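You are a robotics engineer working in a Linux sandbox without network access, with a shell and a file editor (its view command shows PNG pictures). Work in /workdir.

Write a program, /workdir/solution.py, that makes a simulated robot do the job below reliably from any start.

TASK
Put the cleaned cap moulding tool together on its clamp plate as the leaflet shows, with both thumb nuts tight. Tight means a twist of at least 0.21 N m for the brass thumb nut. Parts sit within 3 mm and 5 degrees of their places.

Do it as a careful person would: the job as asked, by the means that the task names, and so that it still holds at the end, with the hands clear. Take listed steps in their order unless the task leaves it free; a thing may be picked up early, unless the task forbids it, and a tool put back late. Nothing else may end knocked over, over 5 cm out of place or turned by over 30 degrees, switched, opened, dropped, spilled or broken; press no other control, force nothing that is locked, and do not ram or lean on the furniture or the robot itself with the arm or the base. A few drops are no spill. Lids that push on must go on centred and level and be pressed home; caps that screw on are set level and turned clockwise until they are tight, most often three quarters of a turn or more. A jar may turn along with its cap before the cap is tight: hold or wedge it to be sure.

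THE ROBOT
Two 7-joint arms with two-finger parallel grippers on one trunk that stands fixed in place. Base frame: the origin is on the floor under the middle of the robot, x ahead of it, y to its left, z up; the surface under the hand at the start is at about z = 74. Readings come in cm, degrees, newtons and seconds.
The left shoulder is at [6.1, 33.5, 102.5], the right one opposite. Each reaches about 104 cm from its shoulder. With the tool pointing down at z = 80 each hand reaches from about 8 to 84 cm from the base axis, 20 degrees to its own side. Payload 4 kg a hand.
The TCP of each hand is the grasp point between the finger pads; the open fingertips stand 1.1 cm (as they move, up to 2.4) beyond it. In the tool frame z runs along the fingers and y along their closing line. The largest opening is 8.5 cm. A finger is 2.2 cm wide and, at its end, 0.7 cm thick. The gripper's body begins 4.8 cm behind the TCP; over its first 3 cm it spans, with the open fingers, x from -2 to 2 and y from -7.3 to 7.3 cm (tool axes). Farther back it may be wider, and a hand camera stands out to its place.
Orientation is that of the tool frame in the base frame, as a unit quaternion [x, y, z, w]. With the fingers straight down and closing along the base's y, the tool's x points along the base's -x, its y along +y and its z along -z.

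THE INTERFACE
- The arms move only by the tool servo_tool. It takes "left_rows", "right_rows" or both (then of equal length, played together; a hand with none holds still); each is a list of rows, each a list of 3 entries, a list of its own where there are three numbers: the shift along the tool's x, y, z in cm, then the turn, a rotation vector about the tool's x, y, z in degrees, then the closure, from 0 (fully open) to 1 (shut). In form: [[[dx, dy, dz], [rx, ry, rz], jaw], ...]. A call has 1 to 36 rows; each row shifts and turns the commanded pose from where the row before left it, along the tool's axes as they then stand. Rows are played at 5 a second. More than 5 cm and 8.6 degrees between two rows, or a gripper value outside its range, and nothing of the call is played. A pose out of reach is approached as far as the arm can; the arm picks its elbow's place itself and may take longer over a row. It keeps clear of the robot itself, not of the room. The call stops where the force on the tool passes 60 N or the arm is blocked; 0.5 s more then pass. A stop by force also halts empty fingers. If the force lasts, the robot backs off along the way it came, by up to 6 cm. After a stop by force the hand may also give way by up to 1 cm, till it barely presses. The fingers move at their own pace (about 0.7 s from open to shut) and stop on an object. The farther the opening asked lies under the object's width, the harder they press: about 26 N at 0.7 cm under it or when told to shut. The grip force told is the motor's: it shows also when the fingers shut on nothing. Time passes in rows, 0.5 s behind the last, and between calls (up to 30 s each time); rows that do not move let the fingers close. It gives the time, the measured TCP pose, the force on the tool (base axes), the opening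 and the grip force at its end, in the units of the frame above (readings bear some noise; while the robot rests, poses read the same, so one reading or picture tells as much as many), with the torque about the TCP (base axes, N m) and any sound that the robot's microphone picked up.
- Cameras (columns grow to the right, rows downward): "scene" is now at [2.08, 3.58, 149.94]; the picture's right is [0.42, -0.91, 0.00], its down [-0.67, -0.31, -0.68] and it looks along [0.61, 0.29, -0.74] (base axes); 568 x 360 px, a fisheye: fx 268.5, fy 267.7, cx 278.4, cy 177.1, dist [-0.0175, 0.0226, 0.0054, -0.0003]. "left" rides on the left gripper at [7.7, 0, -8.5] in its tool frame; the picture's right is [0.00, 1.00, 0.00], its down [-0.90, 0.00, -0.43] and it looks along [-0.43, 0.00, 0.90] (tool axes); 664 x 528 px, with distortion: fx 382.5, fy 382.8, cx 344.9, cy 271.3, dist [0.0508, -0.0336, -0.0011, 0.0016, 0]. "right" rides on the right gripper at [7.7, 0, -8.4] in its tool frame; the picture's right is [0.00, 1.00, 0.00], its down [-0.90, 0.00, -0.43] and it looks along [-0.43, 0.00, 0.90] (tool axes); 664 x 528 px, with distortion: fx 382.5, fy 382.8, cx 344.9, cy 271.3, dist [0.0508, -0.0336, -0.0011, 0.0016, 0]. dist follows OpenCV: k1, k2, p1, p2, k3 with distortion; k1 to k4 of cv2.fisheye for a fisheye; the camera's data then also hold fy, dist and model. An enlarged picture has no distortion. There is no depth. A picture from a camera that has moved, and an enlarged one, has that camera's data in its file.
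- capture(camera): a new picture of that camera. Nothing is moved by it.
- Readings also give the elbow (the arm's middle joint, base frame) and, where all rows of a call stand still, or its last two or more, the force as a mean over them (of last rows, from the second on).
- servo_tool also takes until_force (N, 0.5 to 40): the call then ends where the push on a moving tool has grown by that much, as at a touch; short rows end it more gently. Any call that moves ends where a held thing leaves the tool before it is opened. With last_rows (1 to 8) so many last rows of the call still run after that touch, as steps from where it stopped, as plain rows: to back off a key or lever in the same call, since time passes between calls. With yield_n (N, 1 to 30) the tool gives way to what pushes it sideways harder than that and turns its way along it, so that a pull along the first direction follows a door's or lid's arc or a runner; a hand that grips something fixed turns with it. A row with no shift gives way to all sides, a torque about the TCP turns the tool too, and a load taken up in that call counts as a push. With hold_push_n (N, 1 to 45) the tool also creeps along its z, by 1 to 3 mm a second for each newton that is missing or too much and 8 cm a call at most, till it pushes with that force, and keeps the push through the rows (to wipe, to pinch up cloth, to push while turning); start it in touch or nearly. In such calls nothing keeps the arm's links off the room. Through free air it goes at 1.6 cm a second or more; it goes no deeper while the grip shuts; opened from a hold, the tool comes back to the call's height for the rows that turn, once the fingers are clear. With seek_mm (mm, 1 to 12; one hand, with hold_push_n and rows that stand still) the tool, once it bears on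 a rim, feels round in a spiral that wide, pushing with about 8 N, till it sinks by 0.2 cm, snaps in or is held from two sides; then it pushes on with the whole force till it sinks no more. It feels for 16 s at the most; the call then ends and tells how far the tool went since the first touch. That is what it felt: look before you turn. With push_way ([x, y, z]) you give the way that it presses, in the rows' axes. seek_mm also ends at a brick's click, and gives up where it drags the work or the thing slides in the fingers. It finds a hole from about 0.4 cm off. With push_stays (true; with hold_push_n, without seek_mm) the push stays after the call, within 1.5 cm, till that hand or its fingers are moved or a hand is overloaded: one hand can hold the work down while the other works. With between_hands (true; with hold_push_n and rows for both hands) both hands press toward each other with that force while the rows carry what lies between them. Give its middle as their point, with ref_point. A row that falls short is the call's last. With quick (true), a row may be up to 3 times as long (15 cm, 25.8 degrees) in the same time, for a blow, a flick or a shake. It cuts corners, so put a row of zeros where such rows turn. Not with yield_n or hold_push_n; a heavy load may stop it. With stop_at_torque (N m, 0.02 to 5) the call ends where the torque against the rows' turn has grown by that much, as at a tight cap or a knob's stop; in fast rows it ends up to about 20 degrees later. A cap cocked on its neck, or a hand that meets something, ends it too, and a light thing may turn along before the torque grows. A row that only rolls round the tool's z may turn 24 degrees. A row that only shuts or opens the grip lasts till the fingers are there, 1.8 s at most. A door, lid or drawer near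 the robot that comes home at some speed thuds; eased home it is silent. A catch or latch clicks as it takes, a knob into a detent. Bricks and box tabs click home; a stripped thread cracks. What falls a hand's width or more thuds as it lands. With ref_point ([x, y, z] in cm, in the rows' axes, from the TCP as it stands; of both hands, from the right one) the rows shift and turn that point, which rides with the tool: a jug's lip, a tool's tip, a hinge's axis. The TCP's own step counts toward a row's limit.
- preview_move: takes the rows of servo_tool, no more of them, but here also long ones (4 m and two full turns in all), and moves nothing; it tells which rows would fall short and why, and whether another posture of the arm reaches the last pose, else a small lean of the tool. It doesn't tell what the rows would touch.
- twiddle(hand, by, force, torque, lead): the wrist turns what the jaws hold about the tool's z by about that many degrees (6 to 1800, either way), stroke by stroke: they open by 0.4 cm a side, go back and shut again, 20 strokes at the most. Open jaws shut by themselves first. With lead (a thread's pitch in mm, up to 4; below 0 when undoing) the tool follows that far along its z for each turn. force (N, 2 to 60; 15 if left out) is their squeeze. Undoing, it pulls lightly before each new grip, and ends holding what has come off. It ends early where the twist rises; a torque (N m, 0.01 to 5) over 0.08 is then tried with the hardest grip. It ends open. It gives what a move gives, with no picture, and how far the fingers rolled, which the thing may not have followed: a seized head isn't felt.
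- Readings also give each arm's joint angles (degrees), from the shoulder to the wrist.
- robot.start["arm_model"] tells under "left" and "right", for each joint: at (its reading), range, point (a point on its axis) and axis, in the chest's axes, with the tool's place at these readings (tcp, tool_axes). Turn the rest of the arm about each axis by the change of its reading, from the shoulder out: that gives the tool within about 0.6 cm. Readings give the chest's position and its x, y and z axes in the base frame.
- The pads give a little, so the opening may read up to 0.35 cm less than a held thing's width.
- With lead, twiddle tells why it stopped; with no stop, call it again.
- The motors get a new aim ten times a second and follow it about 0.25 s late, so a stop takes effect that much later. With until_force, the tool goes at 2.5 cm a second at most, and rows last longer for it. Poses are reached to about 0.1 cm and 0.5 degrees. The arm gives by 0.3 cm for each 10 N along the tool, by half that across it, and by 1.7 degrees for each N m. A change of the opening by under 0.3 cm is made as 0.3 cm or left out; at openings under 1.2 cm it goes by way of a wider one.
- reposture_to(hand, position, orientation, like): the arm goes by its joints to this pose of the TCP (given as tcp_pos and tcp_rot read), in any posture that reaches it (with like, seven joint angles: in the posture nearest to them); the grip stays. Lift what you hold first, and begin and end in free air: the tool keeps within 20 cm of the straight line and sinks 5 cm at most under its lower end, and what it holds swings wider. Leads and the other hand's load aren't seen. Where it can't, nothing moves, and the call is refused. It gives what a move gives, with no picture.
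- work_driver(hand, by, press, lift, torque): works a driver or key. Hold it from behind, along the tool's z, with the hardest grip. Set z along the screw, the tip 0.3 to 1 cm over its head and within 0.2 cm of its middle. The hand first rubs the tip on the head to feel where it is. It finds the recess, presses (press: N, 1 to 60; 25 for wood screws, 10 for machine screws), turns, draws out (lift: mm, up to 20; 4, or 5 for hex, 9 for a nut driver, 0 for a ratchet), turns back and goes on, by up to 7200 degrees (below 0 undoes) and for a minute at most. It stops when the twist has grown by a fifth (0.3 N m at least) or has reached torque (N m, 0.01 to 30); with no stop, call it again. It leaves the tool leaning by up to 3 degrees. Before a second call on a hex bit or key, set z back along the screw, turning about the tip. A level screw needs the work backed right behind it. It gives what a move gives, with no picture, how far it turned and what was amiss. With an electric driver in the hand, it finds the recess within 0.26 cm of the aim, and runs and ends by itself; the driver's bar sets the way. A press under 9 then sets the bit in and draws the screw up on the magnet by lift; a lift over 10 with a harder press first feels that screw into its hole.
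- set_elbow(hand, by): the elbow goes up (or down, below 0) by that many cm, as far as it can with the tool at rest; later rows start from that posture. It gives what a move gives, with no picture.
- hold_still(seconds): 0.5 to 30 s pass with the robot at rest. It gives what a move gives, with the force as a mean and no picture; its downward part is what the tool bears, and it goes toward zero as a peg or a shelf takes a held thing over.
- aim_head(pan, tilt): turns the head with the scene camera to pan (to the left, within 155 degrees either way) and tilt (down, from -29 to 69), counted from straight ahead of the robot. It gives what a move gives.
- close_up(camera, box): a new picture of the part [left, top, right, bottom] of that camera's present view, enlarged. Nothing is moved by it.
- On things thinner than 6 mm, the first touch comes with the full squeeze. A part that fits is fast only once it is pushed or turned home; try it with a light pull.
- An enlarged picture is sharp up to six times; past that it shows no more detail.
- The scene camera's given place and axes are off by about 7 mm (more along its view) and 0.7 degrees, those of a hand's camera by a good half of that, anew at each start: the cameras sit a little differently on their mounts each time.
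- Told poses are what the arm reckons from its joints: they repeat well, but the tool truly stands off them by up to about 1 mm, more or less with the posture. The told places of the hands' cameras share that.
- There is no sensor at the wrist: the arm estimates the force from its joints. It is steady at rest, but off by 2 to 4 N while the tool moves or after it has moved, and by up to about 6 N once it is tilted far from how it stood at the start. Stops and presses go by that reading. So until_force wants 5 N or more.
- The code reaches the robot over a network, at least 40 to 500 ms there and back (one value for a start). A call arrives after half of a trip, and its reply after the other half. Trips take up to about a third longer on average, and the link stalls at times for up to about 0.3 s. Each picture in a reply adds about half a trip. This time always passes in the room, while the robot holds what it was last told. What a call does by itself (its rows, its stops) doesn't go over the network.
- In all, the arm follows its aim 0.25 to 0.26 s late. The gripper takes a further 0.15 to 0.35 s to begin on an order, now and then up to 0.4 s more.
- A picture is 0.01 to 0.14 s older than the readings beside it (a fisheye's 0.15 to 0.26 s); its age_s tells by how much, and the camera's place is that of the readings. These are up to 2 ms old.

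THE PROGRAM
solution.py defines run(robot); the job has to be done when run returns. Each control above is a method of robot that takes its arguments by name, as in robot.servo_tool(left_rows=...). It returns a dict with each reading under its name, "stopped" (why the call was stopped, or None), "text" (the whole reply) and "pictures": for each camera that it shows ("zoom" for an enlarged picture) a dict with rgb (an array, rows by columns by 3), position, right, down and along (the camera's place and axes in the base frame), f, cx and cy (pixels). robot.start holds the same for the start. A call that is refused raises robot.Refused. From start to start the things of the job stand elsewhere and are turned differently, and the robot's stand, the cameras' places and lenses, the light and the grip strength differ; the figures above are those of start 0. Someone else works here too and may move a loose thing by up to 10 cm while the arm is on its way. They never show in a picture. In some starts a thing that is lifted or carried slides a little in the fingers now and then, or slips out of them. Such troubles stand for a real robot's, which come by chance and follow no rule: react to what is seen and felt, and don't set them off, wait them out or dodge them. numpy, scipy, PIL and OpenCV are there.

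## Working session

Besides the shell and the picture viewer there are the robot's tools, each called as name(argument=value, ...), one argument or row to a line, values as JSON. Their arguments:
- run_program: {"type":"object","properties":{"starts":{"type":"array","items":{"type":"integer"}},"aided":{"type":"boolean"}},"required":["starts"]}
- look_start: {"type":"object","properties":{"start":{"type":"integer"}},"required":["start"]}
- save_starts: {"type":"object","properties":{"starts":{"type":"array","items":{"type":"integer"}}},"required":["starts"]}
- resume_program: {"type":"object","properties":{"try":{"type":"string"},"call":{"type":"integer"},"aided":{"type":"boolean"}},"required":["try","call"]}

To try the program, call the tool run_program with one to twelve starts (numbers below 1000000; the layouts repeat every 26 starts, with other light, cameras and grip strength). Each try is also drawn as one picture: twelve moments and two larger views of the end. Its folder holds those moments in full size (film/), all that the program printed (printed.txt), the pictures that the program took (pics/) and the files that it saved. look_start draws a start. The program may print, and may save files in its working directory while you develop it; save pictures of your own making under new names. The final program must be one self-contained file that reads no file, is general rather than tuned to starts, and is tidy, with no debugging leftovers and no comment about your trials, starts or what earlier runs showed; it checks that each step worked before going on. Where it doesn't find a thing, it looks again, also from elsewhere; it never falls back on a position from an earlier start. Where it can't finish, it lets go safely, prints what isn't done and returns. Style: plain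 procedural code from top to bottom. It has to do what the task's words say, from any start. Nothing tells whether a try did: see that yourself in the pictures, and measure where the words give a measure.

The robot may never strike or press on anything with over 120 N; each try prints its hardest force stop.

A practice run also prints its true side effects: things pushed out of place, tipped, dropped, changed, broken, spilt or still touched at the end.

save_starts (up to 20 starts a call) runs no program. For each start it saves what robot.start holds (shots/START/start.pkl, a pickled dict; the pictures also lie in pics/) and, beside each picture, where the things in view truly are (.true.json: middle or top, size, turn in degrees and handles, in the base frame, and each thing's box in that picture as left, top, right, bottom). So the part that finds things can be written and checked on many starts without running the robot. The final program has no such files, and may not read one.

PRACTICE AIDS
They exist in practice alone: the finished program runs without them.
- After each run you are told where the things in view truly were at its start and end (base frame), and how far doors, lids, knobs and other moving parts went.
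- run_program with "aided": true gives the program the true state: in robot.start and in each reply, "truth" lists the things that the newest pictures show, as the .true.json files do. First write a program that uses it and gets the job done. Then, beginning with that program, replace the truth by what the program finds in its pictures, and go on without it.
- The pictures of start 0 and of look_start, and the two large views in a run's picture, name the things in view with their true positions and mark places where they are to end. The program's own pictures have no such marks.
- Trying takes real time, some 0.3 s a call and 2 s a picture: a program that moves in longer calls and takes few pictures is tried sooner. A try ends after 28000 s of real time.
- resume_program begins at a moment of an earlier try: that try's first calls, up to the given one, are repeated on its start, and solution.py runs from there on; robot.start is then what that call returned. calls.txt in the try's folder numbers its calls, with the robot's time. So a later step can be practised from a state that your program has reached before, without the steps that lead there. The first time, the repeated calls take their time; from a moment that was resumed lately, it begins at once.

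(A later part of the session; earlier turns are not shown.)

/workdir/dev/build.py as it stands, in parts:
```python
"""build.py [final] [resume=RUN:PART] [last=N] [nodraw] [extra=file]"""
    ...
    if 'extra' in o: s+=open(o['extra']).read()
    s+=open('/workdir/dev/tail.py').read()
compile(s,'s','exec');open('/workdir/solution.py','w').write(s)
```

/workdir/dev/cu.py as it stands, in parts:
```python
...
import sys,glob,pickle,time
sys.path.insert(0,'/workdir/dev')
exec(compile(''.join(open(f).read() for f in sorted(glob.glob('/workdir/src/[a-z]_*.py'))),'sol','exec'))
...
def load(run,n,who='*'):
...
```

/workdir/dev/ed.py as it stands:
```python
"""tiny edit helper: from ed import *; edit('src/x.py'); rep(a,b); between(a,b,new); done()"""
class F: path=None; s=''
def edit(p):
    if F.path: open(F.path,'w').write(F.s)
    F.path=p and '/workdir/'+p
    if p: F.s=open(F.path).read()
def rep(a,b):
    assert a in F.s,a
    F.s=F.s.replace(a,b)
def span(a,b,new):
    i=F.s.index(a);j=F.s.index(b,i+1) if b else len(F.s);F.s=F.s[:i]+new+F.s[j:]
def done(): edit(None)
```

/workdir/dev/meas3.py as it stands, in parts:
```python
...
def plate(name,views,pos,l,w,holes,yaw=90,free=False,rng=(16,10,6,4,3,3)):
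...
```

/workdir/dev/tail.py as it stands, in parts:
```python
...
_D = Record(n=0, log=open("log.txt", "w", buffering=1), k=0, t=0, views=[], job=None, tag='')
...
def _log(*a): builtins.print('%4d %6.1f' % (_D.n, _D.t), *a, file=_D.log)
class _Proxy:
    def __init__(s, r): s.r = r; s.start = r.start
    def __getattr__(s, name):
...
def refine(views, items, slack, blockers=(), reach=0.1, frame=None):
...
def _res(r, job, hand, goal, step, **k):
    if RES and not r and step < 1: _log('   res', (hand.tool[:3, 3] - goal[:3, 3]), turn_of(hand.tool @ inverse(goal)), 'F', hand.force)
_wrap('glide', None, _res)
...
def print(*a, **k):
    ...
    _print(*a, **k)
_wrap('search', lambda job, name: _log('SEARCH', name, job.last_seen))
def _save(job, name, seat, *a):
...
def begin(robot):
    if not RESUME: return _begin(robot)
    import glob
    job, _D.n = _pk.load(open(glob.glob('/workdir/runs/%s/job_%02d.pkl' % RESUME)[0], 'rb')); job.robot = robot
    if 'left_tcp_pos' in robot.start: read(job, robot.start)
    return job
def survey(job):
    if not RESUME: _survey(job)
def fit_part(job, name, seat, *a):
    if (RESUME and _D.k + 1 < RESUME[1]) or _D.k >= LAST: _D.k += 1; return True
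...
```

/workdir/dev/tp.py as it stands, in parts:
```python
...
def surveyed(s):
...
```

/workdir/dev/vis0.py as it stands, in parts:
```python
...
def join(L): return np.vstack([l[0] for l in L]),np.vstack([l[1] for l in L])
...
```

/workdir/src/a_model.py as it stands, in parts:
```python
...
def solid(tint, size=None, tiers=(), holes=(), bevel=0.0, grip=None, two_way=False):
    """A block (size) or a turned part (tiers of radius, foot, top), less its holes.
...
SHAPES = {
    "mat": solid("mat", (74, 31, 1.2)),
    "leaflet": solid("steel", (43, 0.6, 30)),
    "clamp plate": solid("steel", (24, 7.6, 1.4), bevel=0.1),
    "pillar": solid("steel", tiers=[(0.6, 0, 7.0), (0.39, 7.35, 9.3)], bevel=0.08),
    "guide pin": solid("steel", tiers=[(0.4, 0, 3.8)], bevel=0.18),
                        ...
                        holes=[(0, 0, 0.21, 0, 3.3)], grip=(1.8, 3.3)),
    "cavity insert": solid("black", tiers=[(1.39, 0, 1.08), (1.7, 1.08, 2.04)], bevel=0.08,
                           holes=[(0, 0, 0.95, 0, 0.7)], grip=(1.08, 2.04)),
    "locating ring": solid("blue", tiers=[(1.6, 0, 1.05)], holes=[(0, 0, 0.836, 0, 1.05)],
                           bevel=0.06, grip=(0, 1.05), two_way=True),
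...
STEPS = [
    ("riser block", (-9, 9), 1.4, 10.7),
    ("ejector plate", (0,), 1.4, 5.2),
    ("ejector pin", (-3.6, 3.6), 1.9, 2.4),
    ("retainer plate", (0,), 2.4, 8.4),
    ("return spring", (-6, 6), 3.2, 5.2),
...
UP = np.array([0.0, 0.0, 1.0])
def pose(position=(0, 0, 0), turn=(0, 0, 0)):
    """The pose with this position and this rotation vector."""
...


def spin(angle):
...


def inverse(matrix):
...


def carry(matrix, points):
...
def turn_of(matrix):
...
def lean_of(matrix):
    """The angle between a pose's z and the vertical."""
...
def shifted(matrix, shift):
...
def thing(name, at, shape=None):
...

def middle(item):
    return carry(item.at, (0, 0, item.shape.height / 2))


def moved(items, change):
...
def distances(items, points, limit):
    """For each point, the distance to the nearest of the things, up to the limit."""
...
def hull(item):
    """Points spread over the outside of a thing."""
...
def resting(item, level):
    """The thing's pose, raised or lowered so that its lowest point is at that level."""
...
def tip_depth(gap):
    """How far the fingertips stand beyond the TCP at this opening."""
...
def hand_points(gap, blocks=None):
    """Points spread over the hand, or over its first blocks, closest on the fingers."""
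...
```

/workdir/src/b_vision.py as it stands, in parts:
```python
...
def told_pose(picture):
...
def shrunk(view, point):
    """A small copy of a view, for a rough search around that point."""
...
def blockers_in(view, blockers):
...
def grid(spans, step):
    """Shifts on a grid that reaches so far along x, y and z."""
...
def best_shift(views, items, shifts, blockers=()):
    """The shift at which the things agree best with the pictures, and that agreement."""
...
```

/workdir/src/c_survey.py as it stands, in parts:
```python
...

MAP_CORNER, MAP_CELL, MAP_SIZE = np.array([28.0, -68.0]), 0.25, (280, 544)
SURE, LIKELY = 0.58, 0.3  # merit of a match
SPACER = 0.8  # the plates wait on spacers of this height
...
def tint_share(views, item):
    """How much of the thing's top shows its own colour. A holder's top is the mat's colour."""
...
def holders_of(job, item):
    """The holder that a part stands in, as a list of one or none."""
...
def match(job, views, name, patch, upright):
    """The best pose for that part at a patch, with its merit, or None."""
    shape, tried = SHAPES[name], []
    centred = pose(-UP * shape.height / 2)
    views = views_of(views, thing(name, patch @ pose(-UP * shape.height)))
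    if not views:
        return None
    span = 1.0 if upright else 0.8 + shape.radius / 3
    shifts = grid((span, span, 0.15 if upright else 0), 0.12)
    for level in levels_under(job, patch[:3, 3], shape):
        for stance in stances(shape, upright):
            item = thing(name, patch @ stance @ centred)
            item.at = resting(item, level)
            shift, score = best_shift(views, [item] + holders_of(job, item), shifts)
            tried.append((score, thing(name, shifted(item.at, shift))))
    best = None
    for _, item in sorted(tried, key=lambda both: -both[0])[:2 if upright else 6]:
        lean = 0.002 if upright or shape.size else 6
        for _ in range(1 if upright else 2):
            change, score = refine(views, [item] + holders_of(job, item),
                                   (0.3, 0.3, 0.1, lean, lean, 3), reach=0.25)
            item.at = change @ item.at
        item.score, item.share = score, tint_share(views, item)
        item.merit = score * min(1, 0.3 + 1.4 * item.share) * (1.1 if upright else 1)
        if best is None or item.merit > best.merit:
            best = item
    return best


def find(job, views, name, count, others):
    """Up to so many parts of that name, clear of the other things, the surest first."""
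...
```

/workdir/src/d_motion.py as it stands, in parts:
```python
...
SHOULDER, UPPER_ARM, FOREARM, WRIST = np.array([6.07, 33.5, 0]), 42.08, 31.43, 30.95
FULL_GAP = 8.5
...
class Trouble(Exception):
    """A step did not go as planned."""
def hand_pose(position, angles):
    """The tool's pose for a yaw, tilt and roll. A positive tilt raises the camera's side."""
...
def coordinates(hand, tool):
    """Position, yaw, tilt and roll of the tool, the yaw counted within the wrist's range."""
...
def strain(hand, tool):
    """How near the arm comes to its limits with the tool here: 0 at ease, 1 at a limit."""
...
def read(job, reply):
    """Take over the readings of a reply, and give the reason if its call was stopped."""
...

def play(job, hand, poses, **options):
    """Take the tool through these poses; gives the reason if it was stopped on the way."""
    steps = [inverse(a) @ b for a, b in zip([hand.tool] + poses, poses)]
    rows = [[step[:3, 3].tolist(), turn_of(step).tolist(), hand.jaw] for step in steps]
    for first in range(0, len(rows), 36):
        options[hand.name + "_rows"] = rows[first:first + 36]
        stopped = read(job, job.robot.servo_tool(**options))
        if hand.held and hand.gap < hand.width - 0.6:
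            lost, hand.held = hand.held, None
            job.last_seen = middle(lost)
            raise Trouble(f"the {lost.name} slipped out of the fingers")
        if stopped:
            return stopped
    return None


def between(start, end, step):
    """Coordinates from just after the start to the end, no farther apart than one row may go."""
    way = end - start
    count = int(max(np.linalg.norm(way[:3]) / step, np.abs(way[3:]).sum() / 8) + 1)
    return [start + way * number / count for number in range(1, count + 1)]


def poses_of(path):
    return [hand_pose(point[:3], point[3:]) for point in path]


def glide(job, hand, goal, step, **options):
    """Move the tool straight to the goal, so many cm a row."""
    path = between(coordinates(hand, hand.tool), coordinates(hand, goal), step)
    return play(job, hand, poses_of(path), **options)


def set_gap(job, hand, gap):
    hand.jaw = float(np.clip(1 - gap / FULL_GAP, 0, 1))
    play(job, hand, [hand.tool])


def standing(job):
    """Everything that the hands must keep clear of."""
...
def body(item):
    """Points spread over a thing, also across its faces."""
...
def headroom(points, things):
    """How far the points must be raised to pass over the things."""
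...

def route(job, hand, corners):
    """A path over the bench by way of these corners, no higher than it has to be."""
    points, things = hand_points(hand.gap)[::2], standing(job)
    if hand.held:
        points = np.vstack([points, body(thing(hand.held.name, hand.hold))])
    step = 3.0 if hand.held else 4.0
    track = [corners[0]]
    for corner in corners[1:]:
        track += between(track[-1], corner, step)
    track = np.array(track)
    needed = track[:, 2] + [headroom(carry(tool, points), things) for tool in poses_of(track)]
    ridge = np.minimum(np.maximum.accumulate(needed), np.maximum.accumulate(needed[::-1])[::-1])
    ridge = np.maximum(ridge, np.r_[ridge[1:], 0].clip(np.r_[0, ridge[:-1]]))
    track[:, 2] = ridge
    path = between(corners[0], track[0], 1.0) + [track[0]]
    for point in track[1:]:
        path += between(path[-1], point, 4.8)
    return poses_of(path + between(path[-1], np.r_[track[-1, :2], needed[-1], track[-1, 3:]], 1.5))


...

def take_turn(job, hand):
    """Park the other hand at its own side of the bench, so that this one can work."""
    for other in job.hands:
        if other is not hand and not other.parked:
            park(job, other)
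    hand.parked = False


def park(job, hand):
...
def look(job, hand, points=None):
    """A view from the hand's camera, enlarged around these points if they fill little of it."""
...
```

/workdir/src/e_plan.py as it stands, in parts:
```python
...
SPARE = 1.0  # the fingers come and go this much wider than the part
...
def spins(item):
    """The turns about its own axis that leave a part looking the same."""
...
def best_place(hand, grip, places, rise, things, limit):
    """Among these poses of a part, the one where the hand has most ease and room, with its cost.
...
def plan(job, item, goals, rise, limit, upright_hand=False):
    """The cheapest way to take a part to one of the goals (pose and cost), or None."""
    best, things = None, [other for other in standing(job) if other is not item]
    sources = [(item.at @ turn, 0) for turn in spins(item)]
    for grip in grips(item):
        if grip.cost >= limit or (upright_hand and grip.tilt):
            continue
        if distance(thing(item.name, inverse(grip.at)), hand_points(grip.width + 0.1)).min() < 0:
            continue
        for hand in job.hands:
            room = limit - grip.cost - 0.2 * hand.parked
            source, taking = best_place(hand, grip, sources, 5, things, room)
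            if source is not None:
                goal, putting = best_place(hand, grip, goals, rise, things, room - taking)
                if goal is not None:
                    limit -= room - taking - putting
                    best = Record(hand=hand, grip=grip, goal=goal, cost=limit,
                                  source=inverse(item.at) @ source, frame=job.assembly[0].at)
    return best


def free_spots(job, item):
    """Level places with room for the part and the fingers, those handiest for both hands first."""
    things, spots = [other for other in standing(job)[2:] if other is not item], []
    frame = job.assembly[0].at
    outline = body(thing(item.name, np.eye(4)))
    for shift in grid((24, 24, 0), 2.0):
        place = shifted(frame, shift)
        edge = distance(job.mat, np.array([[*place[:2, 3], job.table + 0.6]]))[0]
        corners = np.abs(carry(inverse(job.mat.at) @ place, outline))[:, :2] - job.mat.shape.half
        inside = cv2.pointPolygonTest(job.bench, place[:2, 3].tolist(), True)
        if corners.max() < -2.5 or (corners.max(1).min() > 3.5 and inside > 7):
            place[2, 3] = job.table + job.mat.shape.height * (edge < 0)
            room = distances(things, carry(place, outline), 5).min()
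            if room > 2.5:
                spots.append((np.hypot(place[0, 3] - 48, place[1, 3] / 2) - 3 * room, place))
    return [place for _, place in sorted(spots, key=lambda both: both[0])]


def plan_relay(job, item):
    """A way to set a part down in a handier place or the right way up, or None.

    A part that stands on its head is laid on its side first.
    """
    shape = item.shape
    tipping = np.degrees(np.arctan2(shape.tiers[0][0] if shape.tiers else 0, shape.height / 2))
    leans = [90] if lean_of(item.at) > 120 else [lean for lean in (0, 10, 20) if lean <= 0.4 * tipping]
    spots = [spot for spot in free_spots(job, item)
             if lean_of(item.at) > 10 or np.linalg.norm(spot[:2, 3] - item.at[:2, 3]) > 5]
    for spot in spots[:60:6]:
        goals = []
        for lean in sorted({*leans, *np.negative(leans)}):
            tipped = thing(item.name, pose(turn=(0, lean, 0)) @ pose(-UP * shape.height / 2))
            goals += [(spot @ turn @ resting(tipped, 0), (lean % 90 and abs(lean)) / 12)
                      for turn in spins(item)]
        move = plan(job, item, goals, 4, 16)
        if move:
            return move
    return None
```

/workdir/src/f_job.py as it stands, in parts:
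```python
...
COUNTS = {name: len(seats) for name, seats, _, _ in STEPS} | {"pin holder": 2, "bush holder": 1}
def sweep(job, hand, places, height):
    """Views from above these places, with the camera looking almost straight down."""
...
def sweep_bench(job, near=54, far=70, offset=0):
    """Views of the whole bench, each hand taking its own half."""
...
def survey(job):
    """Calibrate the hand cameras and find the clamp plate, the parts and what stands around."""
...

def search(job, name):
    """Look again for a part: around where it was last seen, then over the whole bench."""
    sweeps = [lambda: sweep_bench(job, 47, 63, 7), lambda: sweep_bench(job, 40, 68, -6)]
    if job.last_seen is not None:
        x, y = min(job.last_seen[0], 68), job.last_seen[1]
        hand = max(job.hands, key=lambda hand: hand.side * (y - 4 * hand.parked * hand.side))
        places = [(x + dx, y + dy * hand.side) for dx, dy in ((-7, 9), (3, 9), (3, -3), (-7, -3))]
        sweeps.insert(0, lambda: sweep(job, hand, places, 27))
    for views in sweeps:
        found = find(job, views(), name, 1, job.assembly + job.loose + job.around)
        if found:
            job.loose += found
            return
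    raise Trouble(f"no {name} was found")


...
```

View /tmp/a.png

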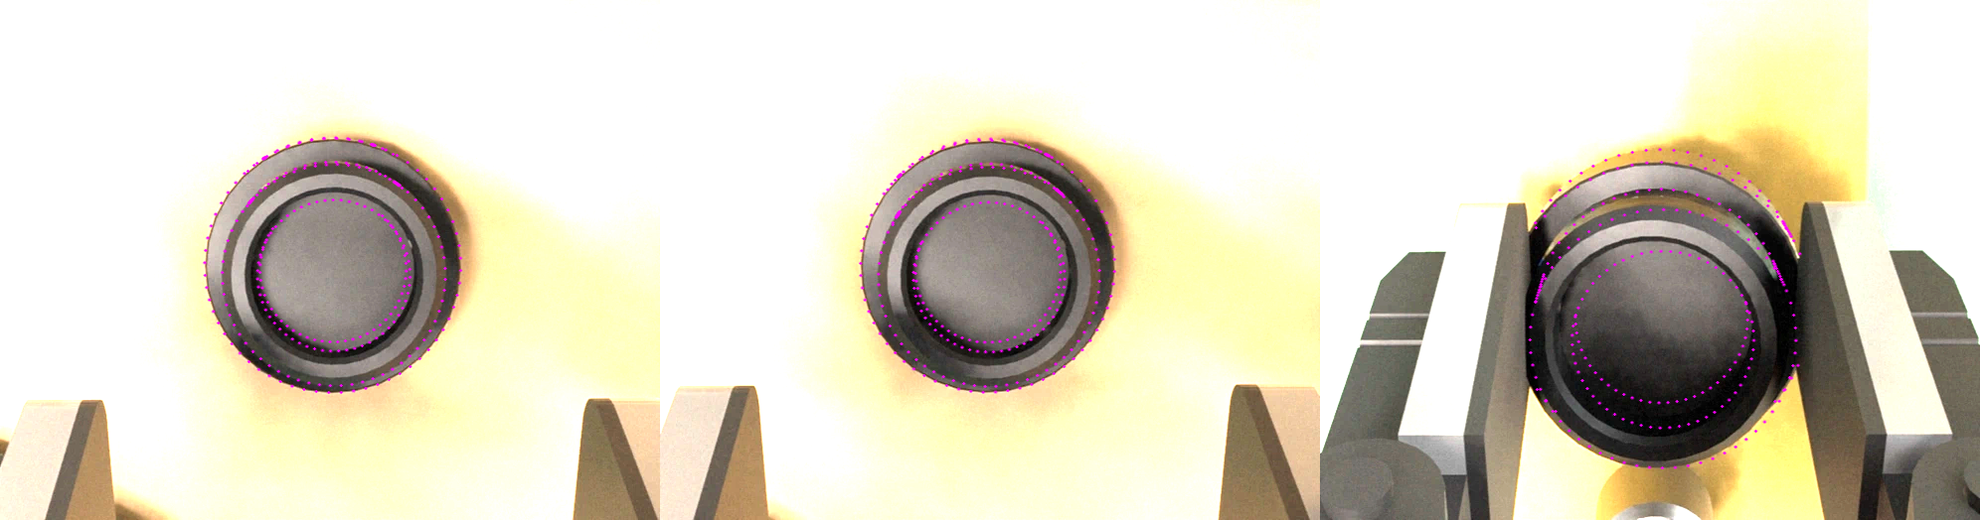

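```bash
cd /workdir; cp -r src /tmp/src_old; cat > /tmp/e.py <<'E'
import sys; sys.path.insert(0,'/workdir/dev')
from ed import *
edit('src/a_model.py')
span('    "cavity insert": solid(','    "locating ring": solid','''    "cavity insert": solid("black", tiers=[(1.28, 0, 0.1), (1.4, 0.1, 1.08), (1.7, 1.08, 2.04)],
                           holes=[(0, 0, 1.07, 0, 0.5)], bevel=0.08, grip=(1.08, 2.04)),
''')
rep('''def middle(item):''','''def without(items, item):
    return [other for other in items if other is not item]


def middle(item):''')
edit('src/c_survey.py')
rep('np.array([28.0, -68.0]), 0.25, (280, 544)','np.array([14.0, -72.0]), 0.25, (344, 576)')
rep('''    shifts = grid((span, span, 0.15 if upright else 0), 0.12)
''','''    shifts = grid((span, span, 0), 0.12)
''')
rep('''        lean = 0.002 if upright or shape.size else 6
''','''        rise, lean = (0.02, 0.002) if upright or shape.size else (0.1, 6)
''')
rep('(0.3, 0.3, 0.1, lean, lean, 3)','(0.3, 0.3, rise, lean, lean, 3)')
edit('src/d_motion.py')
span('def play(','def between(','''def play(job, hand, poses, **options):
    """Take the tool through these poses; gives the reason if it was stopped on the way.

    Rows count from the commanded pose, so that is tracked as the hand's aim.
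    """
    for first in range(0, len(poses), 36):
        stretch = poses[first:first + 36]
        steps = [inverse(a) @ b for a, b in zip([hand.aim] + stretch, stretch)]
        options[hand.name + "_rows"] = [[step[:3, 3].tolist(), turn_of(step).tolist(), hand.jaw]
                                        for step in steps]
        stopped = read(job, job.robot.servo_tool(**options))
        drift = inverse(stretch[-1]) @ hand.tool
        if stopped or np.linalg.norm(drift[:3, 3]) > 0.2 or np.linalg.norm(turn_of(drift)) > 0.7:
            hand.aim = hand.tool
        else:
            gain = 0.3 * (len(stretch) > 2)
            hand.aim = stretch[-1] @ pose(gain * drift[:3, 3], gain * turn_of(drift))
        if hand.held and (hand.gap < hand.width - 0.6 or "left the tool" in (stopped or "")):
            lost, hand.held = hand.held, None
            job.last_seen[lost.name] = middle(lost)
            raise Trouble(f"the {lost.name} slipped out of the fingers")
        if stopped:
            return stopped
    return None


''')
rep('path = between(coordinates(hand, hand.tool), coordinates(hand, goal), step)','path = between(coordinates(hand, hand.aim), coordinates(hand, goal), step)')
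rep('    play(job, hand, [hand.tool])\n','    play(job, hand, [hand.aim])\n')
span('def route(','def take_turn(','''def route(job, hand, corners, extra):
    """A path over the bench by way of these corners, clear of all that is known to stand there.

    Away from its ends it also passes over low things that are not known, and by so much extra.
    """
    points, things = hand_points(hand.gap)[::2], standing(job)
    if hand.held:
        points = np.vstack([points, body(thing(hand.held.name, hand.hold))])
    track = [corners[0]]
    for corner in corners[1:]:
        track += between(track[-1], corner, 3.0 if hand.held else 4.0)
    track, needed = np.array(track), []
    for point, tool in zip(track, poses_of(track)):
        there = carry(tool, points)
        lift = headroom(there, things)
        if min(np.linalg.norm(point[:2] - end[:2]) for end in track[[0, -1]]) > 2.5:
            lift = max(lift, job.table + (4.2 if hand.held else 8.5) - there[:, 2].min()) + extra
        needed.append(point[2] + lift)
    ridge = np.minimum(np.maximum.accumulate(needed), np.maximum.accumulate(needed[::-1])[::-1])
    track[:, 2] = np.maximum(ridge, np.maximum(np.r_[ridge[1:], 0], np.r_[0, ridge[:-1]]))
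    path = between(corners[0], track[0], 1.0)
    for point in track[1:]:
        path += between(path[-1], point, 4.8)
    return poses_of(path + between(path[-1], np.r_[track[-1, :2], needed[-1], track[-1, 3:]], 1.5))


def hover(job, hand, goal):
    """Bring the tool to the goal, or to as little above it as keeps everything clear."""
    for extra in (0, 4, 8):
        start, end = coordinates(hand, hand.aim), coordinates(hand, goal)
        nearer = (start + end) / 2
        nearer[:2] = (2 * nearer[:2] + (40, 25 * hand.side)) / 3
        path = route(job, hand, [start, end], extra)
        if max(strain(hand, tool) for tool in path) > 1.1:
            path = min(path, route(job, hand, [start, nearer, end], extra),
                       key=lambda path: sum(max(strain(hand, tool) - 1, 0) for tool in path))
        stopped = play(job, hand, path)
        if not stopped:
            return
    raise Trouble(f"the {hand.name} arm was stopped: {stopped}")


''')
edit('src/e_plan.py')
rep('[other for other in standing(job) if other is not item]','without(standing(job), item)')
rep('[other for other in standing(job)[2:] if other is not item]','without(standing(job)[2:], item)')
span('def plan_relay(',None,'''def rests(item, spot, leans):
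    """Poses in which a part may be let go at that spot, each with a cost."""
    goals = []
    for lean in sorted({*leans, *np.negative(leans)}):
        tipped = thing(item.name, pose(turn=(0, lean, 0)) @ pose(-UP * item.shape.height / 2))
        goals += [(spot @ turn @ resting(tipped, 0), (lean % 90 and abs(lean)) / 12)
                  for turn in spins(item)]
    return goals


def safe_leans(shape):
    """The leans from which a part falls back on its foot."""
    tipping = np.degrees(np.arctan2(shape.tiers[0][0] if shape.tiers else 0, shape.height / 2))
    return [lean for lean in (0, 10, 20) if lean <= 0.4 * tipping]


def plan_relay(job, item):
    """A way to set a part down in a handier place or the right way up, or None.

    A part that stands on its head is laid on its side first.
    """
    leans = [90] if lean_of(item.at) > 120 else safe_leans(item.shape)
    spots = [spot for spot in free_spots(job, item)
             if lean_of(item.at) > 10 or np.linalg.norm(spot[:2, 3] - item.at[:2, 3]) > 5]
    for spot in spots[:60:6]:
        move = plan(job, item, rests(item, spot, leans), 4, 16)
        if move:
            return move
    return None


def plan_rest(job, hand):
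    """A pose in which the held part can be set down, as it now sits in the fingers, or None."""
    item, grip = hand.held, Record(at=inverse(hand.hold), width=hand.width)
    spots = free_spots(job, item)[:90:3]
    for leans in (safe_leans(item.shape), [30, 60, 90, 120, 150, 180]):
        for spot in spots:
            goal, _ = best_place(hand, grip, rests(item, spot, leans), 4, standing(job), 99)
            if goal is not None:
                return goal
    return None


''')
edit('src/f_job.py')
span('def search(',None,'''def places_around(job, point):
    """The hand on that point's side, and places from which its camera sees all round the point."""
    x, y = np.clip(point[0], 40, 68), np.clip(point[1], -52, 52)
    hand = max(job.hands, key=lambda hand: hand.side * y - 4 * hand.parked)
    return hand, [(x + dx, y + dy * hand.side) for dx, dy in ((-7, 9), (3, 9), (3, -3), (-7, -3))]


def search(job, name):
    """Look for a missing part: around where it was last seen, then over the whole bench."""
    sweeps = [lambda: sweep_bench(job, 50, 66, 7), lambda: sweep_bench(job, 36, 58, 14)]
    if name in job.last_seen:
        sweeps.insert(0, lambda: sweep(job, *places_around(job, job.last_seen[name]), 27))
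    views = []
    for more in sweeps:
        views += more()
        found = find(job, views, name, 1, job.assembly + job.loose + job.around)
        if found and found[0].merit > SURE:
            break
    job.loose += found


# ---------------------------------------------------- measuring from close by


def merit_of(view, item, score):
    return score * min(1, 0.3 + 1.4 * tint_share([shrunk(view, middle(item))], item))


def locate(job, hand, item):
    """Measure where a loose part lies and which way up; tells whether it is still there."""
    holders, others = holders_of(job, item), without(job.assembly + job.loose, item)
    view = look(job, hand, np.vstack([hull(item) + (0.7, 0.7, 0), hull(item) - (0.7, 0.7, 0)]))
    rough, shape, fits = shrunk(view, middle(item)), item.shape, []
    level = abs(item.at[2, 2]) > 0.998
    lean = 0.1 if level else 3
    slack = (0.2, 0.2, 0.02 + lean / 50, lean, lean, 2 if shape.size else 0.01)
    ways = [item.at]
    if level and shape.tiers and not shape.two_way and not holders:
        ways.append(item.at @ pose(UP * shape.height, (180, 0, 0)))
    for at in ways:
        group = [thing(item.name, at)] + holders
        shift, _ = best_shift([rough], group, grid((0.7, 0.7, 0), 0.06), blockers_in(view, others))
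        change, score = refine([view], moved(group, pose(shift)), slack, others)
        fits.append((score, change @ shifted(at, shift)))
    score, item.at = max(fits, key=lambda fit: fit[0])
    return merit_of(view, item, score) > LIKELY


def measure_held(job, hand, view):
    """Measure how the part sits in the fingers, which leave it free only in their own plane."""
    item, tried = hand.held, []
    rough, pads = shrunk(view, middle(item)), hand.tool @ pose(UP * (tip_depth(hand.gap) - 0.5))
    shifts = grid((0.8, 0, 1.1), 0.06) @ hand.tool[:3, :3].T
    for angle in np.arange(-7, 8) * min(4, 12 / item.shape.radius):
        turned = moved([item], pads @ pose(turn=(0, angle, 0)) @ inverse(pads))
        shift, score = best_shift([rough], turned, shifts, blockers_in(view, []))
        tried.append((score, thing(item.name, shifted(turned[0].at, shift))))
    slid = max(tried, key=lambda both: both[0])[1]
    fits = []
    for guess, loose, handicap in ((item, 1, 0), (slid, 4, 0.1)):
        slack = (0.06 * loose, 0.04, 0.03 * loose, 0.15, 0.5 * loose, 0.2)
        change, score = refine([view], [guess], slack, job.assembly, reach=0.15, frame=hand.tool)
        fits.append((score - handicap, change @ guess.at))
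    score, item.at = max(fits, key=lambda fit: fit[0])
    hand.hold = inverse(hand.tool) @ item.at
    if score < 0.2:
        raise Trouble(f"the {item.name} is not seen where it should sit in the fingers")


def measure_assembly(job, view, others, turn):
    """Measure where the assembly stands, as this hand sees it; tells whether it was seen there."""
    change, score = refine([view], job.assembly, (0.15, 0.15, 0.03, 0.005, 0.005, turn), others,
                           reach=0.15)
    if score > LIKELY:
        job.assembly = moved(job.assembly, change)
    return score > LIKELY


def refind_assembly(job, hand):
    """Look from higher up for the assembly, which has been moved."""
    hover(job, hand, shifted(hand.aim, UP * 8))
    view, clamp, tried = look(job, hand), job.assembly[0].at, []
    blockers = blockers_in(view, [hand.held] if hand.held else [])
    for angle in np.arange(-30, 31, 1.5):
        turned = moved(job.assembly, clamp @ spin(angle) @ inverse(clamp))
        shift, score = best_shift([view], turned, grid((11, 11, 0), 0.15), blockers)
        tried.append((score, moved(turned, pose(shift))))
    score, assembly = max(tried, key=lambda both: both[0])
    change, score = refine([view], assembly, (0.3, 0.3, 0.03, 0.005, 0.005, 1), blockers, 0.3)
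    if score < LIKELY:
        raise Trouble("the assembly is not seen where it stood")
    job.assembly = moved(assembly, change @ np.eye(4))


def view_of_seat(job, hand, item, seat):
    """A view of a part together with what is around its seat."""
    around = carry(job.assembly[0].at @ seat, grid((2.6, 2.6, 0), 2.5))
    return look(job, hand, np.vstack([hull(item) + UP * 0.5, hull(item) - UP * 0.5, around]))


def height_over_seat(job, hand, name, seat, highest=0.0):
    """How high such a part is seen over that seat, up to the highest, or None if none is seen."""
    item = thing(name, job.assembly[0].at @ seat)
    view = view_of_seat(job, hand, item, seat)
    change, _ = refine([view], job.assembly, (0.1, 0.1, 0.03, 0.005, 0.005, 0.1), [item], 0.15)
    item.at, assembly, fits = change @ item.at, moved(job.assembly, change), []
    for height in np.arange(0, highest + 0.01, 0.15):
        raised = thing(name, shifted(item.at, UP * height))
        change, score = refine([view], [raised], (0.02, 0.02, 0.04, 0.2, 0.2, 0.2), assembly, 0.12)
        raised.at = change @ raised.at
        fits.append((merit_of(view, raised, score), raised.at[2, 3] - item.at[2, 3]))
    merit, height = max(fits)
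    return height if merit > 0.4 else None


def check_seat(job, name, seat):
    """Look at a seat from above, if need be from two sides; tells whether its part is in it."""
    point = middle(thing(name, job.assembly[0].at @ seat))
    hand = places_around(job, point)[0]
    take_turn(job, hand)
    set_gap(job, hand, FULL_GAP)
    for yaw in (90, 135):
        hover(job, hand, hand_pose(point, (yaw * hand.side, 15, 0)) @ pose(-8 * UP))
        if height_over_seat(job, hand, name, seat) is not None:
            return True
    return False


# ------------------------------------------------------------ moving the parts

NUT_PITCH, NUT_TRAVEL, NUT_TORQUE = 1.25, 0.76, 0.4  # mm; cm from the thread's start; N m
HOME = 0.3  # a part that bears this near to its seat's height is in it


def give_up_place(job, item, reason):
    """Forget where a part lies, so that it is looked for again."""
    job.loose, job.last_seen[item.name] = without(job.loose, item), middle(item)
    raise Trouble(reason)


def pick(job, item, move):
    """Take a part up. Its place is measured again from just above it."""
    hand, grip, planned = move.hand, move.grip, item.at
    take_turn(job, hand)
    set_gap(job, hand, grip.width + SPARE)
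    hover(job, hand, item.at @ move.source @ grip.at @ pose(-5 * UP))
    if not locate(job, hand, item):
        give_up_place(job, item, f"the {item.name} is no longer where it was")
    if lean_of(inverse(planned) @ item.at) > 12:
        raise Trouble(f"the {item.name} lies otherwise than it seemed from afar")
    goal = item.at @ move.source @ grip.at
    hover(job, hand, goal)
    if glide(job, hand, goal, 0.4, until_force=8):
        give_up_place(job, item, f"the fingers met something beside the {item.name}")
    set_gap(job, hand, 0)
    if abs(hand.gap - grip.width + 0.05) > 0.22:
        set_gap(job, hand, grip.width + SPARE)
        give_up_place(job, item, f"the fingers missed the {item.name}")
    job.loose = without(job.loose, item)
    if item.shape.half[0] > 5 and item.at[2, 3] > job.table + 1.6:
        job.around.append(thing("spacers", item.at @ pose(-UP * SPACER),
                                solid("black", (*2 * item.shape.half, SPACER))))
    hand.held, hand.hold, hand.width = item, inverse(hand.tool) @ item.at @ move.source, grip.width
    # The pads have turned the part square to themselves and drawn it to the middle.
    hand.hold[:3, :3], hand.hold[1, 3] = grip.at[:3, :3].T, 0
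    item.at = hand.tool @ hand.hold


def release(job, hand):
    """Open the fingers a little, and rise to where the camera sees the part."""
    job.last_seen[hand.held.name], hand.held = middle(hand.held), None
    set_gap(job, hand, hand.width + SPARE)
    hover(job, hand, hand.aim @ pose(-5 * UP))


def set_down(job, hand, goal):
    """Put the held part on the bench. One that does not stand on its foot may roll away."""
    item = hand.held
    hover(job, hand, goal @ inverse(hand.hold))
    glide(job, hand, shifted(goal @ inverse(hand.hold), -0.1 * UP), 0.15, until_force=5)
    release(job, hand)
    if lean_of(goal) < 25:
        item.at = pose(middle(item)) @ spin(np.degrees(np.arctan2(goal[1, 0], goal[0, 0])))
        item.at = resting(item, hull(thing(item.name, goal))[:, 2].min())
        job.loose.append(item)


def let_go(job):
    """Set down what a hand still holds: on a free spot, or else on what is below it."""
    for hand in job.hands:
        if hand.held:
            goal = plan_rest(job, hand)
            if goal is None:
                glide(job, hand, shifted(hand.aim, -20 * UP), 0.3, until_force=6)
                release(job, hand)
            else:
                set_down(job, hand, goal)


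def over_seat(job, hand, seat, height):
    """The tool's pose that has the held part so high over its seat."""
    return shifted(job.assembly[0].at @ seat @ inverse(hand.hold), UP * height)


def line_up(job, hand, seat, clear):
    """Measure the held part and its seat in one picture, and bring the part over the seat.

    A plate waits beside the assembly for the picture, so as not to hide it.
    """
    item = hand.held
    for _ in range(3):
        aside = job.assembly[0].at[:3, 1] * (9 if item.shape.half[0] > 5 else 0)
        hover(job, hand, shifted(over_seat(job, hand, seat, clear + 1.5), -aside * np.sign(aside[0])))
        view, hold = view_of_seat(job, hand, item, seat), hand.hold
        measure_held(job, hand, view)
        if not measure_assembly(job, view, [item], 0.4 if item.shape.size else 0.1):
            refind_assembly(job, hand)
        elif lean_of(inverse(hold) @ hand.hold) < 3:
            break
    goal = over_seat(job, hand, seat, 0)
    fingers = carry(goal, hand_points(hand.width + SPARE))
    if distances(job.assembly, fingers, 1).min() < -0.15 or strain(hand, goal) > 1.05:
        raise Trouble(f"the {item.name} has slid too far in the fingers")
    hover(job, hand, over_seat(job, hand, seat, clear + 1.5))


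def lower(job, hand, seat, clear):
    """Lower the held part till it bears, feeling for its guides; tells whether it is home."""
    glide(job, hand, over_seat(job, hand, seat, clear + 0.5), 0.5)
    goal = over_seat(job, hand, seat, -0.25)
    for seeks_left in (2, 1, 0):
        glide(job, hand, goal, 0.2, until_force=8)
        if hand.tool[2, 3] - over_seat(job, hand, seat, 0)[2, 3] > HOME:
            measure_held(job, hand, view_of_seat(job, hand, hand.held, seat))
        height = hand.tool[2, 3]
        if height - over_seat(job, hand, seat, 0)[2, 3] < HOME:
            return True
        if seeks_left:
            play(job, hand, [hand.aim] * 3, hold_push_n=10, seek_mm=3,
                 push_way=(-hand.tool[2, :3]).tolist())
        if hand.tool[2, 3] > height - 0.15:
            break
        hand.aim = hand.tool
        goal = shifted(hand.aim, UP * (over_seat(job, hand, seat, -0.25)[2, 3] - hand.aim[2, 3]))
    return False


def insert(job, hand, seat, entry):
    """Bring the held part into its seat, which is a pose on the clamp plate."""
    for _ in range(3):
        line_up(job, hand, seat, entry - seat[2, 3])
        if lower(job, hand, seat, entry - seat[2, 3]):
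            return
    raise Trouble(f"the {hand.held.name} did not go home")


def screw_down(job, hand, seat):
    """Turn the nut that sits on its thread till it is down on the plate and takes the torque."""
    hand.held = None
    for _ in range(8):
        stopped = read(job, job.robot.twiddle(hand=hand.name, by=1800, force=20, lead=NUT_PITCH,
                                              torque=NUT_TORQUE))
        hand.aim, hand.jaw = hand.tool, 1 - hand.gap / FULL_GAP
        if stopped:
            hover(job, hand, hand.aim @ pose(-5 * UP))
            height = height_over_seat(job, hand, "thumb nut", seat, 1.8)
            if height is None:
                raise Trouble("the thumb nut is not seen on its stud")
            if height < 0.15 and "torque" in stopped:
                return
        goal = shifted(hand.aim, over_seat(job, hand, seat, 0.1)[:3, 3] - hand.aim[:3, 3])
        glide(job, hand, goal, 0.4, until_force=8)
    raise Trouble("the thumb nut did not come tight")


def choose(job, name, seat):
    """The loose parts of that name, first the one that lies most to the seat's side."""
    frame = inverse(job.assembly[0].at)
    return sorted((item for item in job.loose if item.name == name),
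                  key=lambda item: -seat[0, 3] * carry(frame, middle(item))[0])


def advance(job, name, seat, entry):
    """Take a part of that name to its seat, or else to a handier place; tells if it is home."""
    if sum(item.name == name for item in job.loose + job.assembly) < COUNTS[name]:
        near = np.linalg.norm((job.last_seen.get(name, UP * 0) - carry(job.assembly[0].at, seat[:3, 3]))[:2])
        if near < 4 and check_seat(job, name, seat):
            return True
        search(job, name)
    parts, nut = choose(job, name, seat), name == "thumb nut"
    if not parts:
        raise Trouble(f"no {name} was found")
    start = shifted(seat, UP * NUT_TRAVEL * nut)
    for item in parts:
        goals = [(job.assembly[0].at @ start @ turn, 0) for turn in spins(item)]
        move = plan(job, item, goals, entry - start[2, 3] + 2, 9, nut)
        if move:
            pick(job, item, move)
            start = inverse(move.frame) @ move.goal
            insert(job, move.hand, start, entry)
            if nut:
                screw_down(job, move.hand, shifted(start, -UP * NUT_TRAVEL))
                return True
            release(job, move.hand)
            return height_over_seat(job, move.hand, name, seat) is not None
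        move = plan_relay(job, item)
        if move:
            pick(job, item, move)
            set_down(job, move.hand, move.goal)
            return False
    give_up_place(job, parts[0], f"no grip was found for the {name}")


def fit_part(job, name, seat, entry):
    """Bring one part of that name into its seat, trying again after mishaps."""
    for _ in range(10):
        try:
            let_go(job)
            if advance(job, name, seat, entry):
                job.assembly.append(thing(name, job.assembly[0].at @ seat))
                return
        except (Trouble, job.robot.Refused) as trouble:
            print(f"Trying again: {trouble}.")
    raise Trouble(f"the {name} could not be fitted")


# ------------------------------------------------------------------- the job


def begin(robot):
    """The record of the job: the two hands and what is known of the bench."""
    job = Record(robot=robot, hands=[], table=74.0, mat=None, bench=None, assembly=[], loose=[],
                 around=[], last_seen={})
    for name, side in (("right", -1), ("left", 1)):
        job.hands.append(Record(
            name=name, side=side, shoulder=robot.start["chest position"] + SHOULDER * (1, side, 1),
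            lens=robot.start["pictures"][name], mount=np.eye(4), white=None, jaw=0.0, held=None,
            parked=False))
    read(job, robot.start)
    for hand in job.hands:
        hand.aim, hand.eye = hand.tool, inverse(hand.tool) @ told_pose(hand.lens)
    return job


def stand_clear(job):
    """Let go of everything and take both hands away from the work."""
    for _ in range(3):
        try:
            let_go(job)
            for hand in job.hands:
                if not hand.parked:
                    park(job, hand)
            return
        except (Trouble, job.robot.Refused) as trouble:
            print(f"While standing clear: {trouble}.")


def run(robot):
    job = begin(robot)
    to_do = [(name, pose((x, 0, level)), entry) for name, seats, level, entry in STEPS for x in seats]
    try:
        survey(job)
        while to_do:
            fit_part(job, *to_do[0])
            to_do.pop(0)
        print("The tool is assembled and both thumb nuts are tight.")
    except (Trouble, robot.Refused) as trouble:
        print(f"Stopped: {trouble}. Not fitted: {', '.join(name for name, _, _ in to_do)}.")
    stand_clear(job)
''')
rep('moved(assembly, change @ np.eye(4))','moved(assembly, change)')
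edit('dev/tail.py')
rep("def __init__(s, r): s.r = r; s.start = r.start","def __init__(s, r): s.r = r; s.start = r.start; s.Refused = r.Refused")
rep("_log('SEARCH', name, job.last_seen))","_log('SEARCH', name, job.last_seen.get(name)), lambda r, job, name: _log('  found', [(middle(i), round(lean_of(i.at)), round(i.merit, 2)) for i in job.loose if i.name == name]))\n_wrap('height_over_seat', None, lambda r, *a: _log('  SEAT', a[2], r))\n_wrap('set_down', lambda job, hand, g: _log('SETDOWN', hand.held.name, g[:3, 3], 'lean %.0f' % lean_of(g)))\n_wrap('measure_held', lambda job, hand, v: setattr(_D, 'hold', hand.hold), lambda r, job, hand, v: _log('  hold moved', hand.hold[:3, 3] - _D.hold[:3, 3], turn_of(hand.hold @ inverse(_D.hold))))")
rep("    if 'left_tcp_pos' in robot.start: read(job, robot.start)\n","    if 'left_tcp_pos' in robot.start: read(job, robot.start)\n    for h in job.hands: h.aim = getattr(h, 'aim', h.tool)\n    if not isinstance(job.last_seen, dict): job.last_seen = {}\n    for i in job.loose + job.assembly: i.shape = SHAPES[i.name]\n")
rep("if RES and not r and step < 1: _log('   res',","if RES and not r and step < 1: _log('   res',")
done()
E
python3 /tmp/e.py; rm -f /tmp/job*.pkl
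cat > /tmp/q.py <<'E'
exec(open('/workdir/dev/cu.py').read())
import builtins
for run,n in(('011',307),('011',316),('011',378),('011',405),('011',484),('012',340),('012',364)):
    v,(it,*_),b,d=load(run,n,'locate')
    it.at[2,3]=74.0 if it.at[2,3]<74.6 else 75.2
    o=[]
    for at in (it.at,it.at@pose(UP*it.shape.height,(180,0,0))):
        g=[thing(it.name,at)];sh,s0=best_shift([shrunk(v,middle(it))],g,grid((.7,.7,0),.06),blockers_in(v,b))
        ch,q=refine([v],moved(g,pose(sh)),(.2,.2,.022,.1,.1,.01),b);o+=[round(float(s0),2),round(q,2)]
    print(run,n,it.name,o)
E
OMP_NUM_THREADS=1 python3 /tmp/q.py; OMP_NUM_THREADS=1 timeout 550 python3 - <<'E'
import sys;sys.argv=['x','[]','0']
exec(open('/workdir/dev/tp.py').read().split("if __name__")[0])
for s in (1,15,3,4):
    job=surveyed(s);print(s,' '.join('%s(%.0f,%.0f%s)%.2f' % (''.join(w[:2] for w in i.name.split()), *middle(i)[:2], ' L%d' % lean_of(i.at) if lean_of(i.at) > 3 else '', i.merit) for i in job.loose),len(job.loose))
E
```

```text
011 307 cavity insert [0.83, 0.86, 0.29, 0.15]
011 316 cavity insert [0.77, 0.86, 0.29, 0.13]
011 378 cavity insert [0.78, 0.5, 0.81, 0.73]
011 405 cavity insert [0.77, 0.45, 0.77, 0.68]
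011 484 thumb nut [0.61, 0.59, 0.32, 0.24]
012 340 cavity insert [0.81, 0.61, 0.27, 0.14]
012 364 cavity insert [0.64, 0.69, 0.26, 0.09]
1 repl(52,3)0.81 capl(73,28)0.84 ejpl(54,28)0.82 copl(63,28)0.83 ribl(54,17)0.97 ribl(51,-18)0.95 lori(52,-26)0.97 cain(51,-8)0.92 cain(44,-37 L179)0.86 thnu(69,-31)0.98 thnu(59,-25)0.93 stri(69,-25)1.00 stri(82,-23)0.90 resp(74,-25)0.90 resp(74,-10)0.86 coin(65,-19)0.89 coin(70,-15)0.89 spbu(58,-1)0.73 ejpi(74,-31)0.66 ejpi(74,-20)0.61 20
15 repl(52,3)0.80 capl(73,29)0.96 ejpl(54,29)0.86 copl(63,29)0.88 ribl(52,16)0.97 ribl(55,-12)0.96 lori(62,-19)0.97 cain(43,-35 L179)0.87 cain(53,-20)0.86 thnu(69,-31)0.96 thnu(54,-26)0.94 stri(69,-25)0.99 stri(81,-38)0.90 resp(68,-14)0.86 resp(55,-7)0.81 coin(67,-20)0.86 coin(75,3)0.79 spbu(71,-8)0.72 ejpi(74,-31)0.64 ejpi(74,-20)0.63 20
3 repl(52,3)0.93 capl(73,29)0.97 ejpl(54,29)0.90 copl(63,29)0.89 ribl(56,15)0.96 ribl(53,-9)0.94 lori(60,-25)0.95 cain(60,-20)0.87 cain(69,-30)0.85 thnu(53,-22)0.91 thnu(46,-34 L48)0.58 stri(67,-25)0.94 stri(78,-25 L42)0.64 resp(72,-25)0.85 resp(66,-16)0.83 coin(69,-20)0.82 coin(75,8)0.74 spbu(61,-12)0.65 ejpi(74,-31)0.63 ejpi(74,-20)0.58 20
4 repl(57,3)0.84 capl(78,29)0.81 ejpl(59,29)0.81 copl(68,29)0.92 ribl(57,-10)0.94 ribl(59,14)0.90 lori(55,-15)0.94 cain(50,-32)0.87 cain(66,-26)0.85 thnu(74,-32)0.94 thnu(59,-20)0.94 stri(58,-25)0.98 stri(83,-37)0.89 resp(77,-24)0.85 resp(77,15)0.82 coin(63,-18)0.90 coin(72,-23)0.83 spbu(79,2)0.55 ejpi(79,-20)0.61 ejpi(79,-31)0.60 20
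```

```bash
cd /workdir; cat > /tmp/e.py <<'E'
import sys; sys.path.insert(0,'/workdir/dev')
from ed import *
edit('src/f_job.py')
span('def check_seat(','# -------------','''def check_seat(job, name, seat, highest):
    """Look at a seat from above, if need be from two sides; gives height_over_seat."""
    point = middle(thing(name, job.assembly[0].at @ seat))
    hand = places_around(job, point)[0]
    take_turn(job, hand)
    set_gap(job, hand, FULL_GAP)
    for yaw in (90, 135):
        hover(job, hand, hand_pose(point, (yaw * hand.side, 15, 0)) @ pose(-8 * UP))
        height = height_over_seat(job, hand, name, seat, highest)
        if height is not None:
            return height
    return None


''')
span('def screw_down(','def choose(','''def screw_down(job, hand, seat):
    """Turn the nut that sits on its thread till it is down on the plate and takes the torque."""
    job.last_seen["thumb nut"], hand.held = middle(hand.held), None
    last = np.r_[carry(job.assembly[0].at, seat[:3, 3])[:2], over_seat(job, hand, seat, 0.1)[2, 3]]
    for _ in range(8):
        stopped = read(job, job.robot.twiddle(hand=hand.name, by=1800, force=20, lead=NUT_PITCH,
                                              torque=NUT_TORQUE))
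        hand.aim, hand.jaw = hand.tool, 1 - hand.gap / FULL_GAP
        if stopped:
            hover(job, hand, hand.aim @ pose(-5 * UP))
            height = height_over_seat(job, hand, "thumb nut", seat, 1.8)
            if height is None:
                raise Trouble("the thumb nut is not seen on its stud")
            if height < 0.15 and "torque" in stopped:
                return
        glide(job, hand, shifted(hand.aim, last - hand.aim[:3, 3]), 0.4, until_force=8)
    raise Trouble("the thumb nut did not come tight")


''')
span('def advance(','def fit_part(','''def off_seat(job, seat, point):
    """How far that point is from the seat's axis."""
    return np.linalg.norm((carry(job.assembly[0].at, seat[:3, 3]) - point)[:2])


def recover(job, name, seat):
    """Look for a missing part, in its seat if it was last seen there; tells whether it is home."""
    if name in job.last_seen and off_seat(job, seat, job.last_seen[name]) < 4:
        nut = name == "thumb nut"
        height = check_seat(job, name, seat, (NUT_TRAVEL + 0.2) * nut)
        if height is not None:
            if nut:
                job.loose.append(thing(name, shifted(job.assembly[0].at @ seat, UP * height)))
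            return not nut
    search(job, name)
    return False


def deliver(job, item, move, seat, entry):
    """Pick a part up and fit it; tells whether it is then seen in its seat."""
    hand, start = move.hand, inverse(move.frame) @ move.goal
    pick(job, item, move)
    if item.name != "thumb nut":
        insert(job, hand, start, entry)
        release(job, hand)
        return height_over_seat(job, hand, item.name, seat) is not None
    if off_seat(job, seat, middle(item)) > 0.5:
        insert(job, hand, start, entry)
    screw_down(job, hand, shifted(start, -UP * NUT_TRAVEL))
    return True


def advance(job, name, seat, entry):
    """Take a part of that name to its seat, or else to a handier place; tells if it is home."""
    missing = sum(item.name == name for item in job.loose + job.assembly) < COUNTS[name]
    if missing and recover(job, name, seat):
        return True
    parts, nut = choose(job, name, seat), name == "thumb nut"
    if not parts:
        raise Trouble(f"no {name} was found")
    start = job.assembly[0].at @ shifted(seat, UP * NUT_TRAVEL * nut)
    for item in parts:
        move = plan(job, item, [(start @ turn, 0) for turn in spins(item)], entry - seat[2, 3] + 2, 9, nut)
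        if move:
            return deliver(job, item, move, seat, entry)
        move = plan_relay(job, item)
        if move:
            pick(job, item, move)
            set_down(job, move.hand, move.goal)
            return False
    give_up_place(job, parts[0], f"no grip was found for the {name}")


''')
span('def choose(','def off_seat(','''def choose(job, name, seat):
    """The loose parts of that name: first one on the seat, then the one most to the seat's side."""
    frame = inverse(job.assembly[0].at)
    return sorted((item for item in job.loose if item.name == name),
                  key=lambda item: (off_seat(job, seat, middle(item)) > 2,
                                    -seat[0, 3] * carry(frame, middle(item))[0]))


''')
done()
E
python3 /tmp/e.py; python3 dev/build.py res
```

```text
(no output)
```

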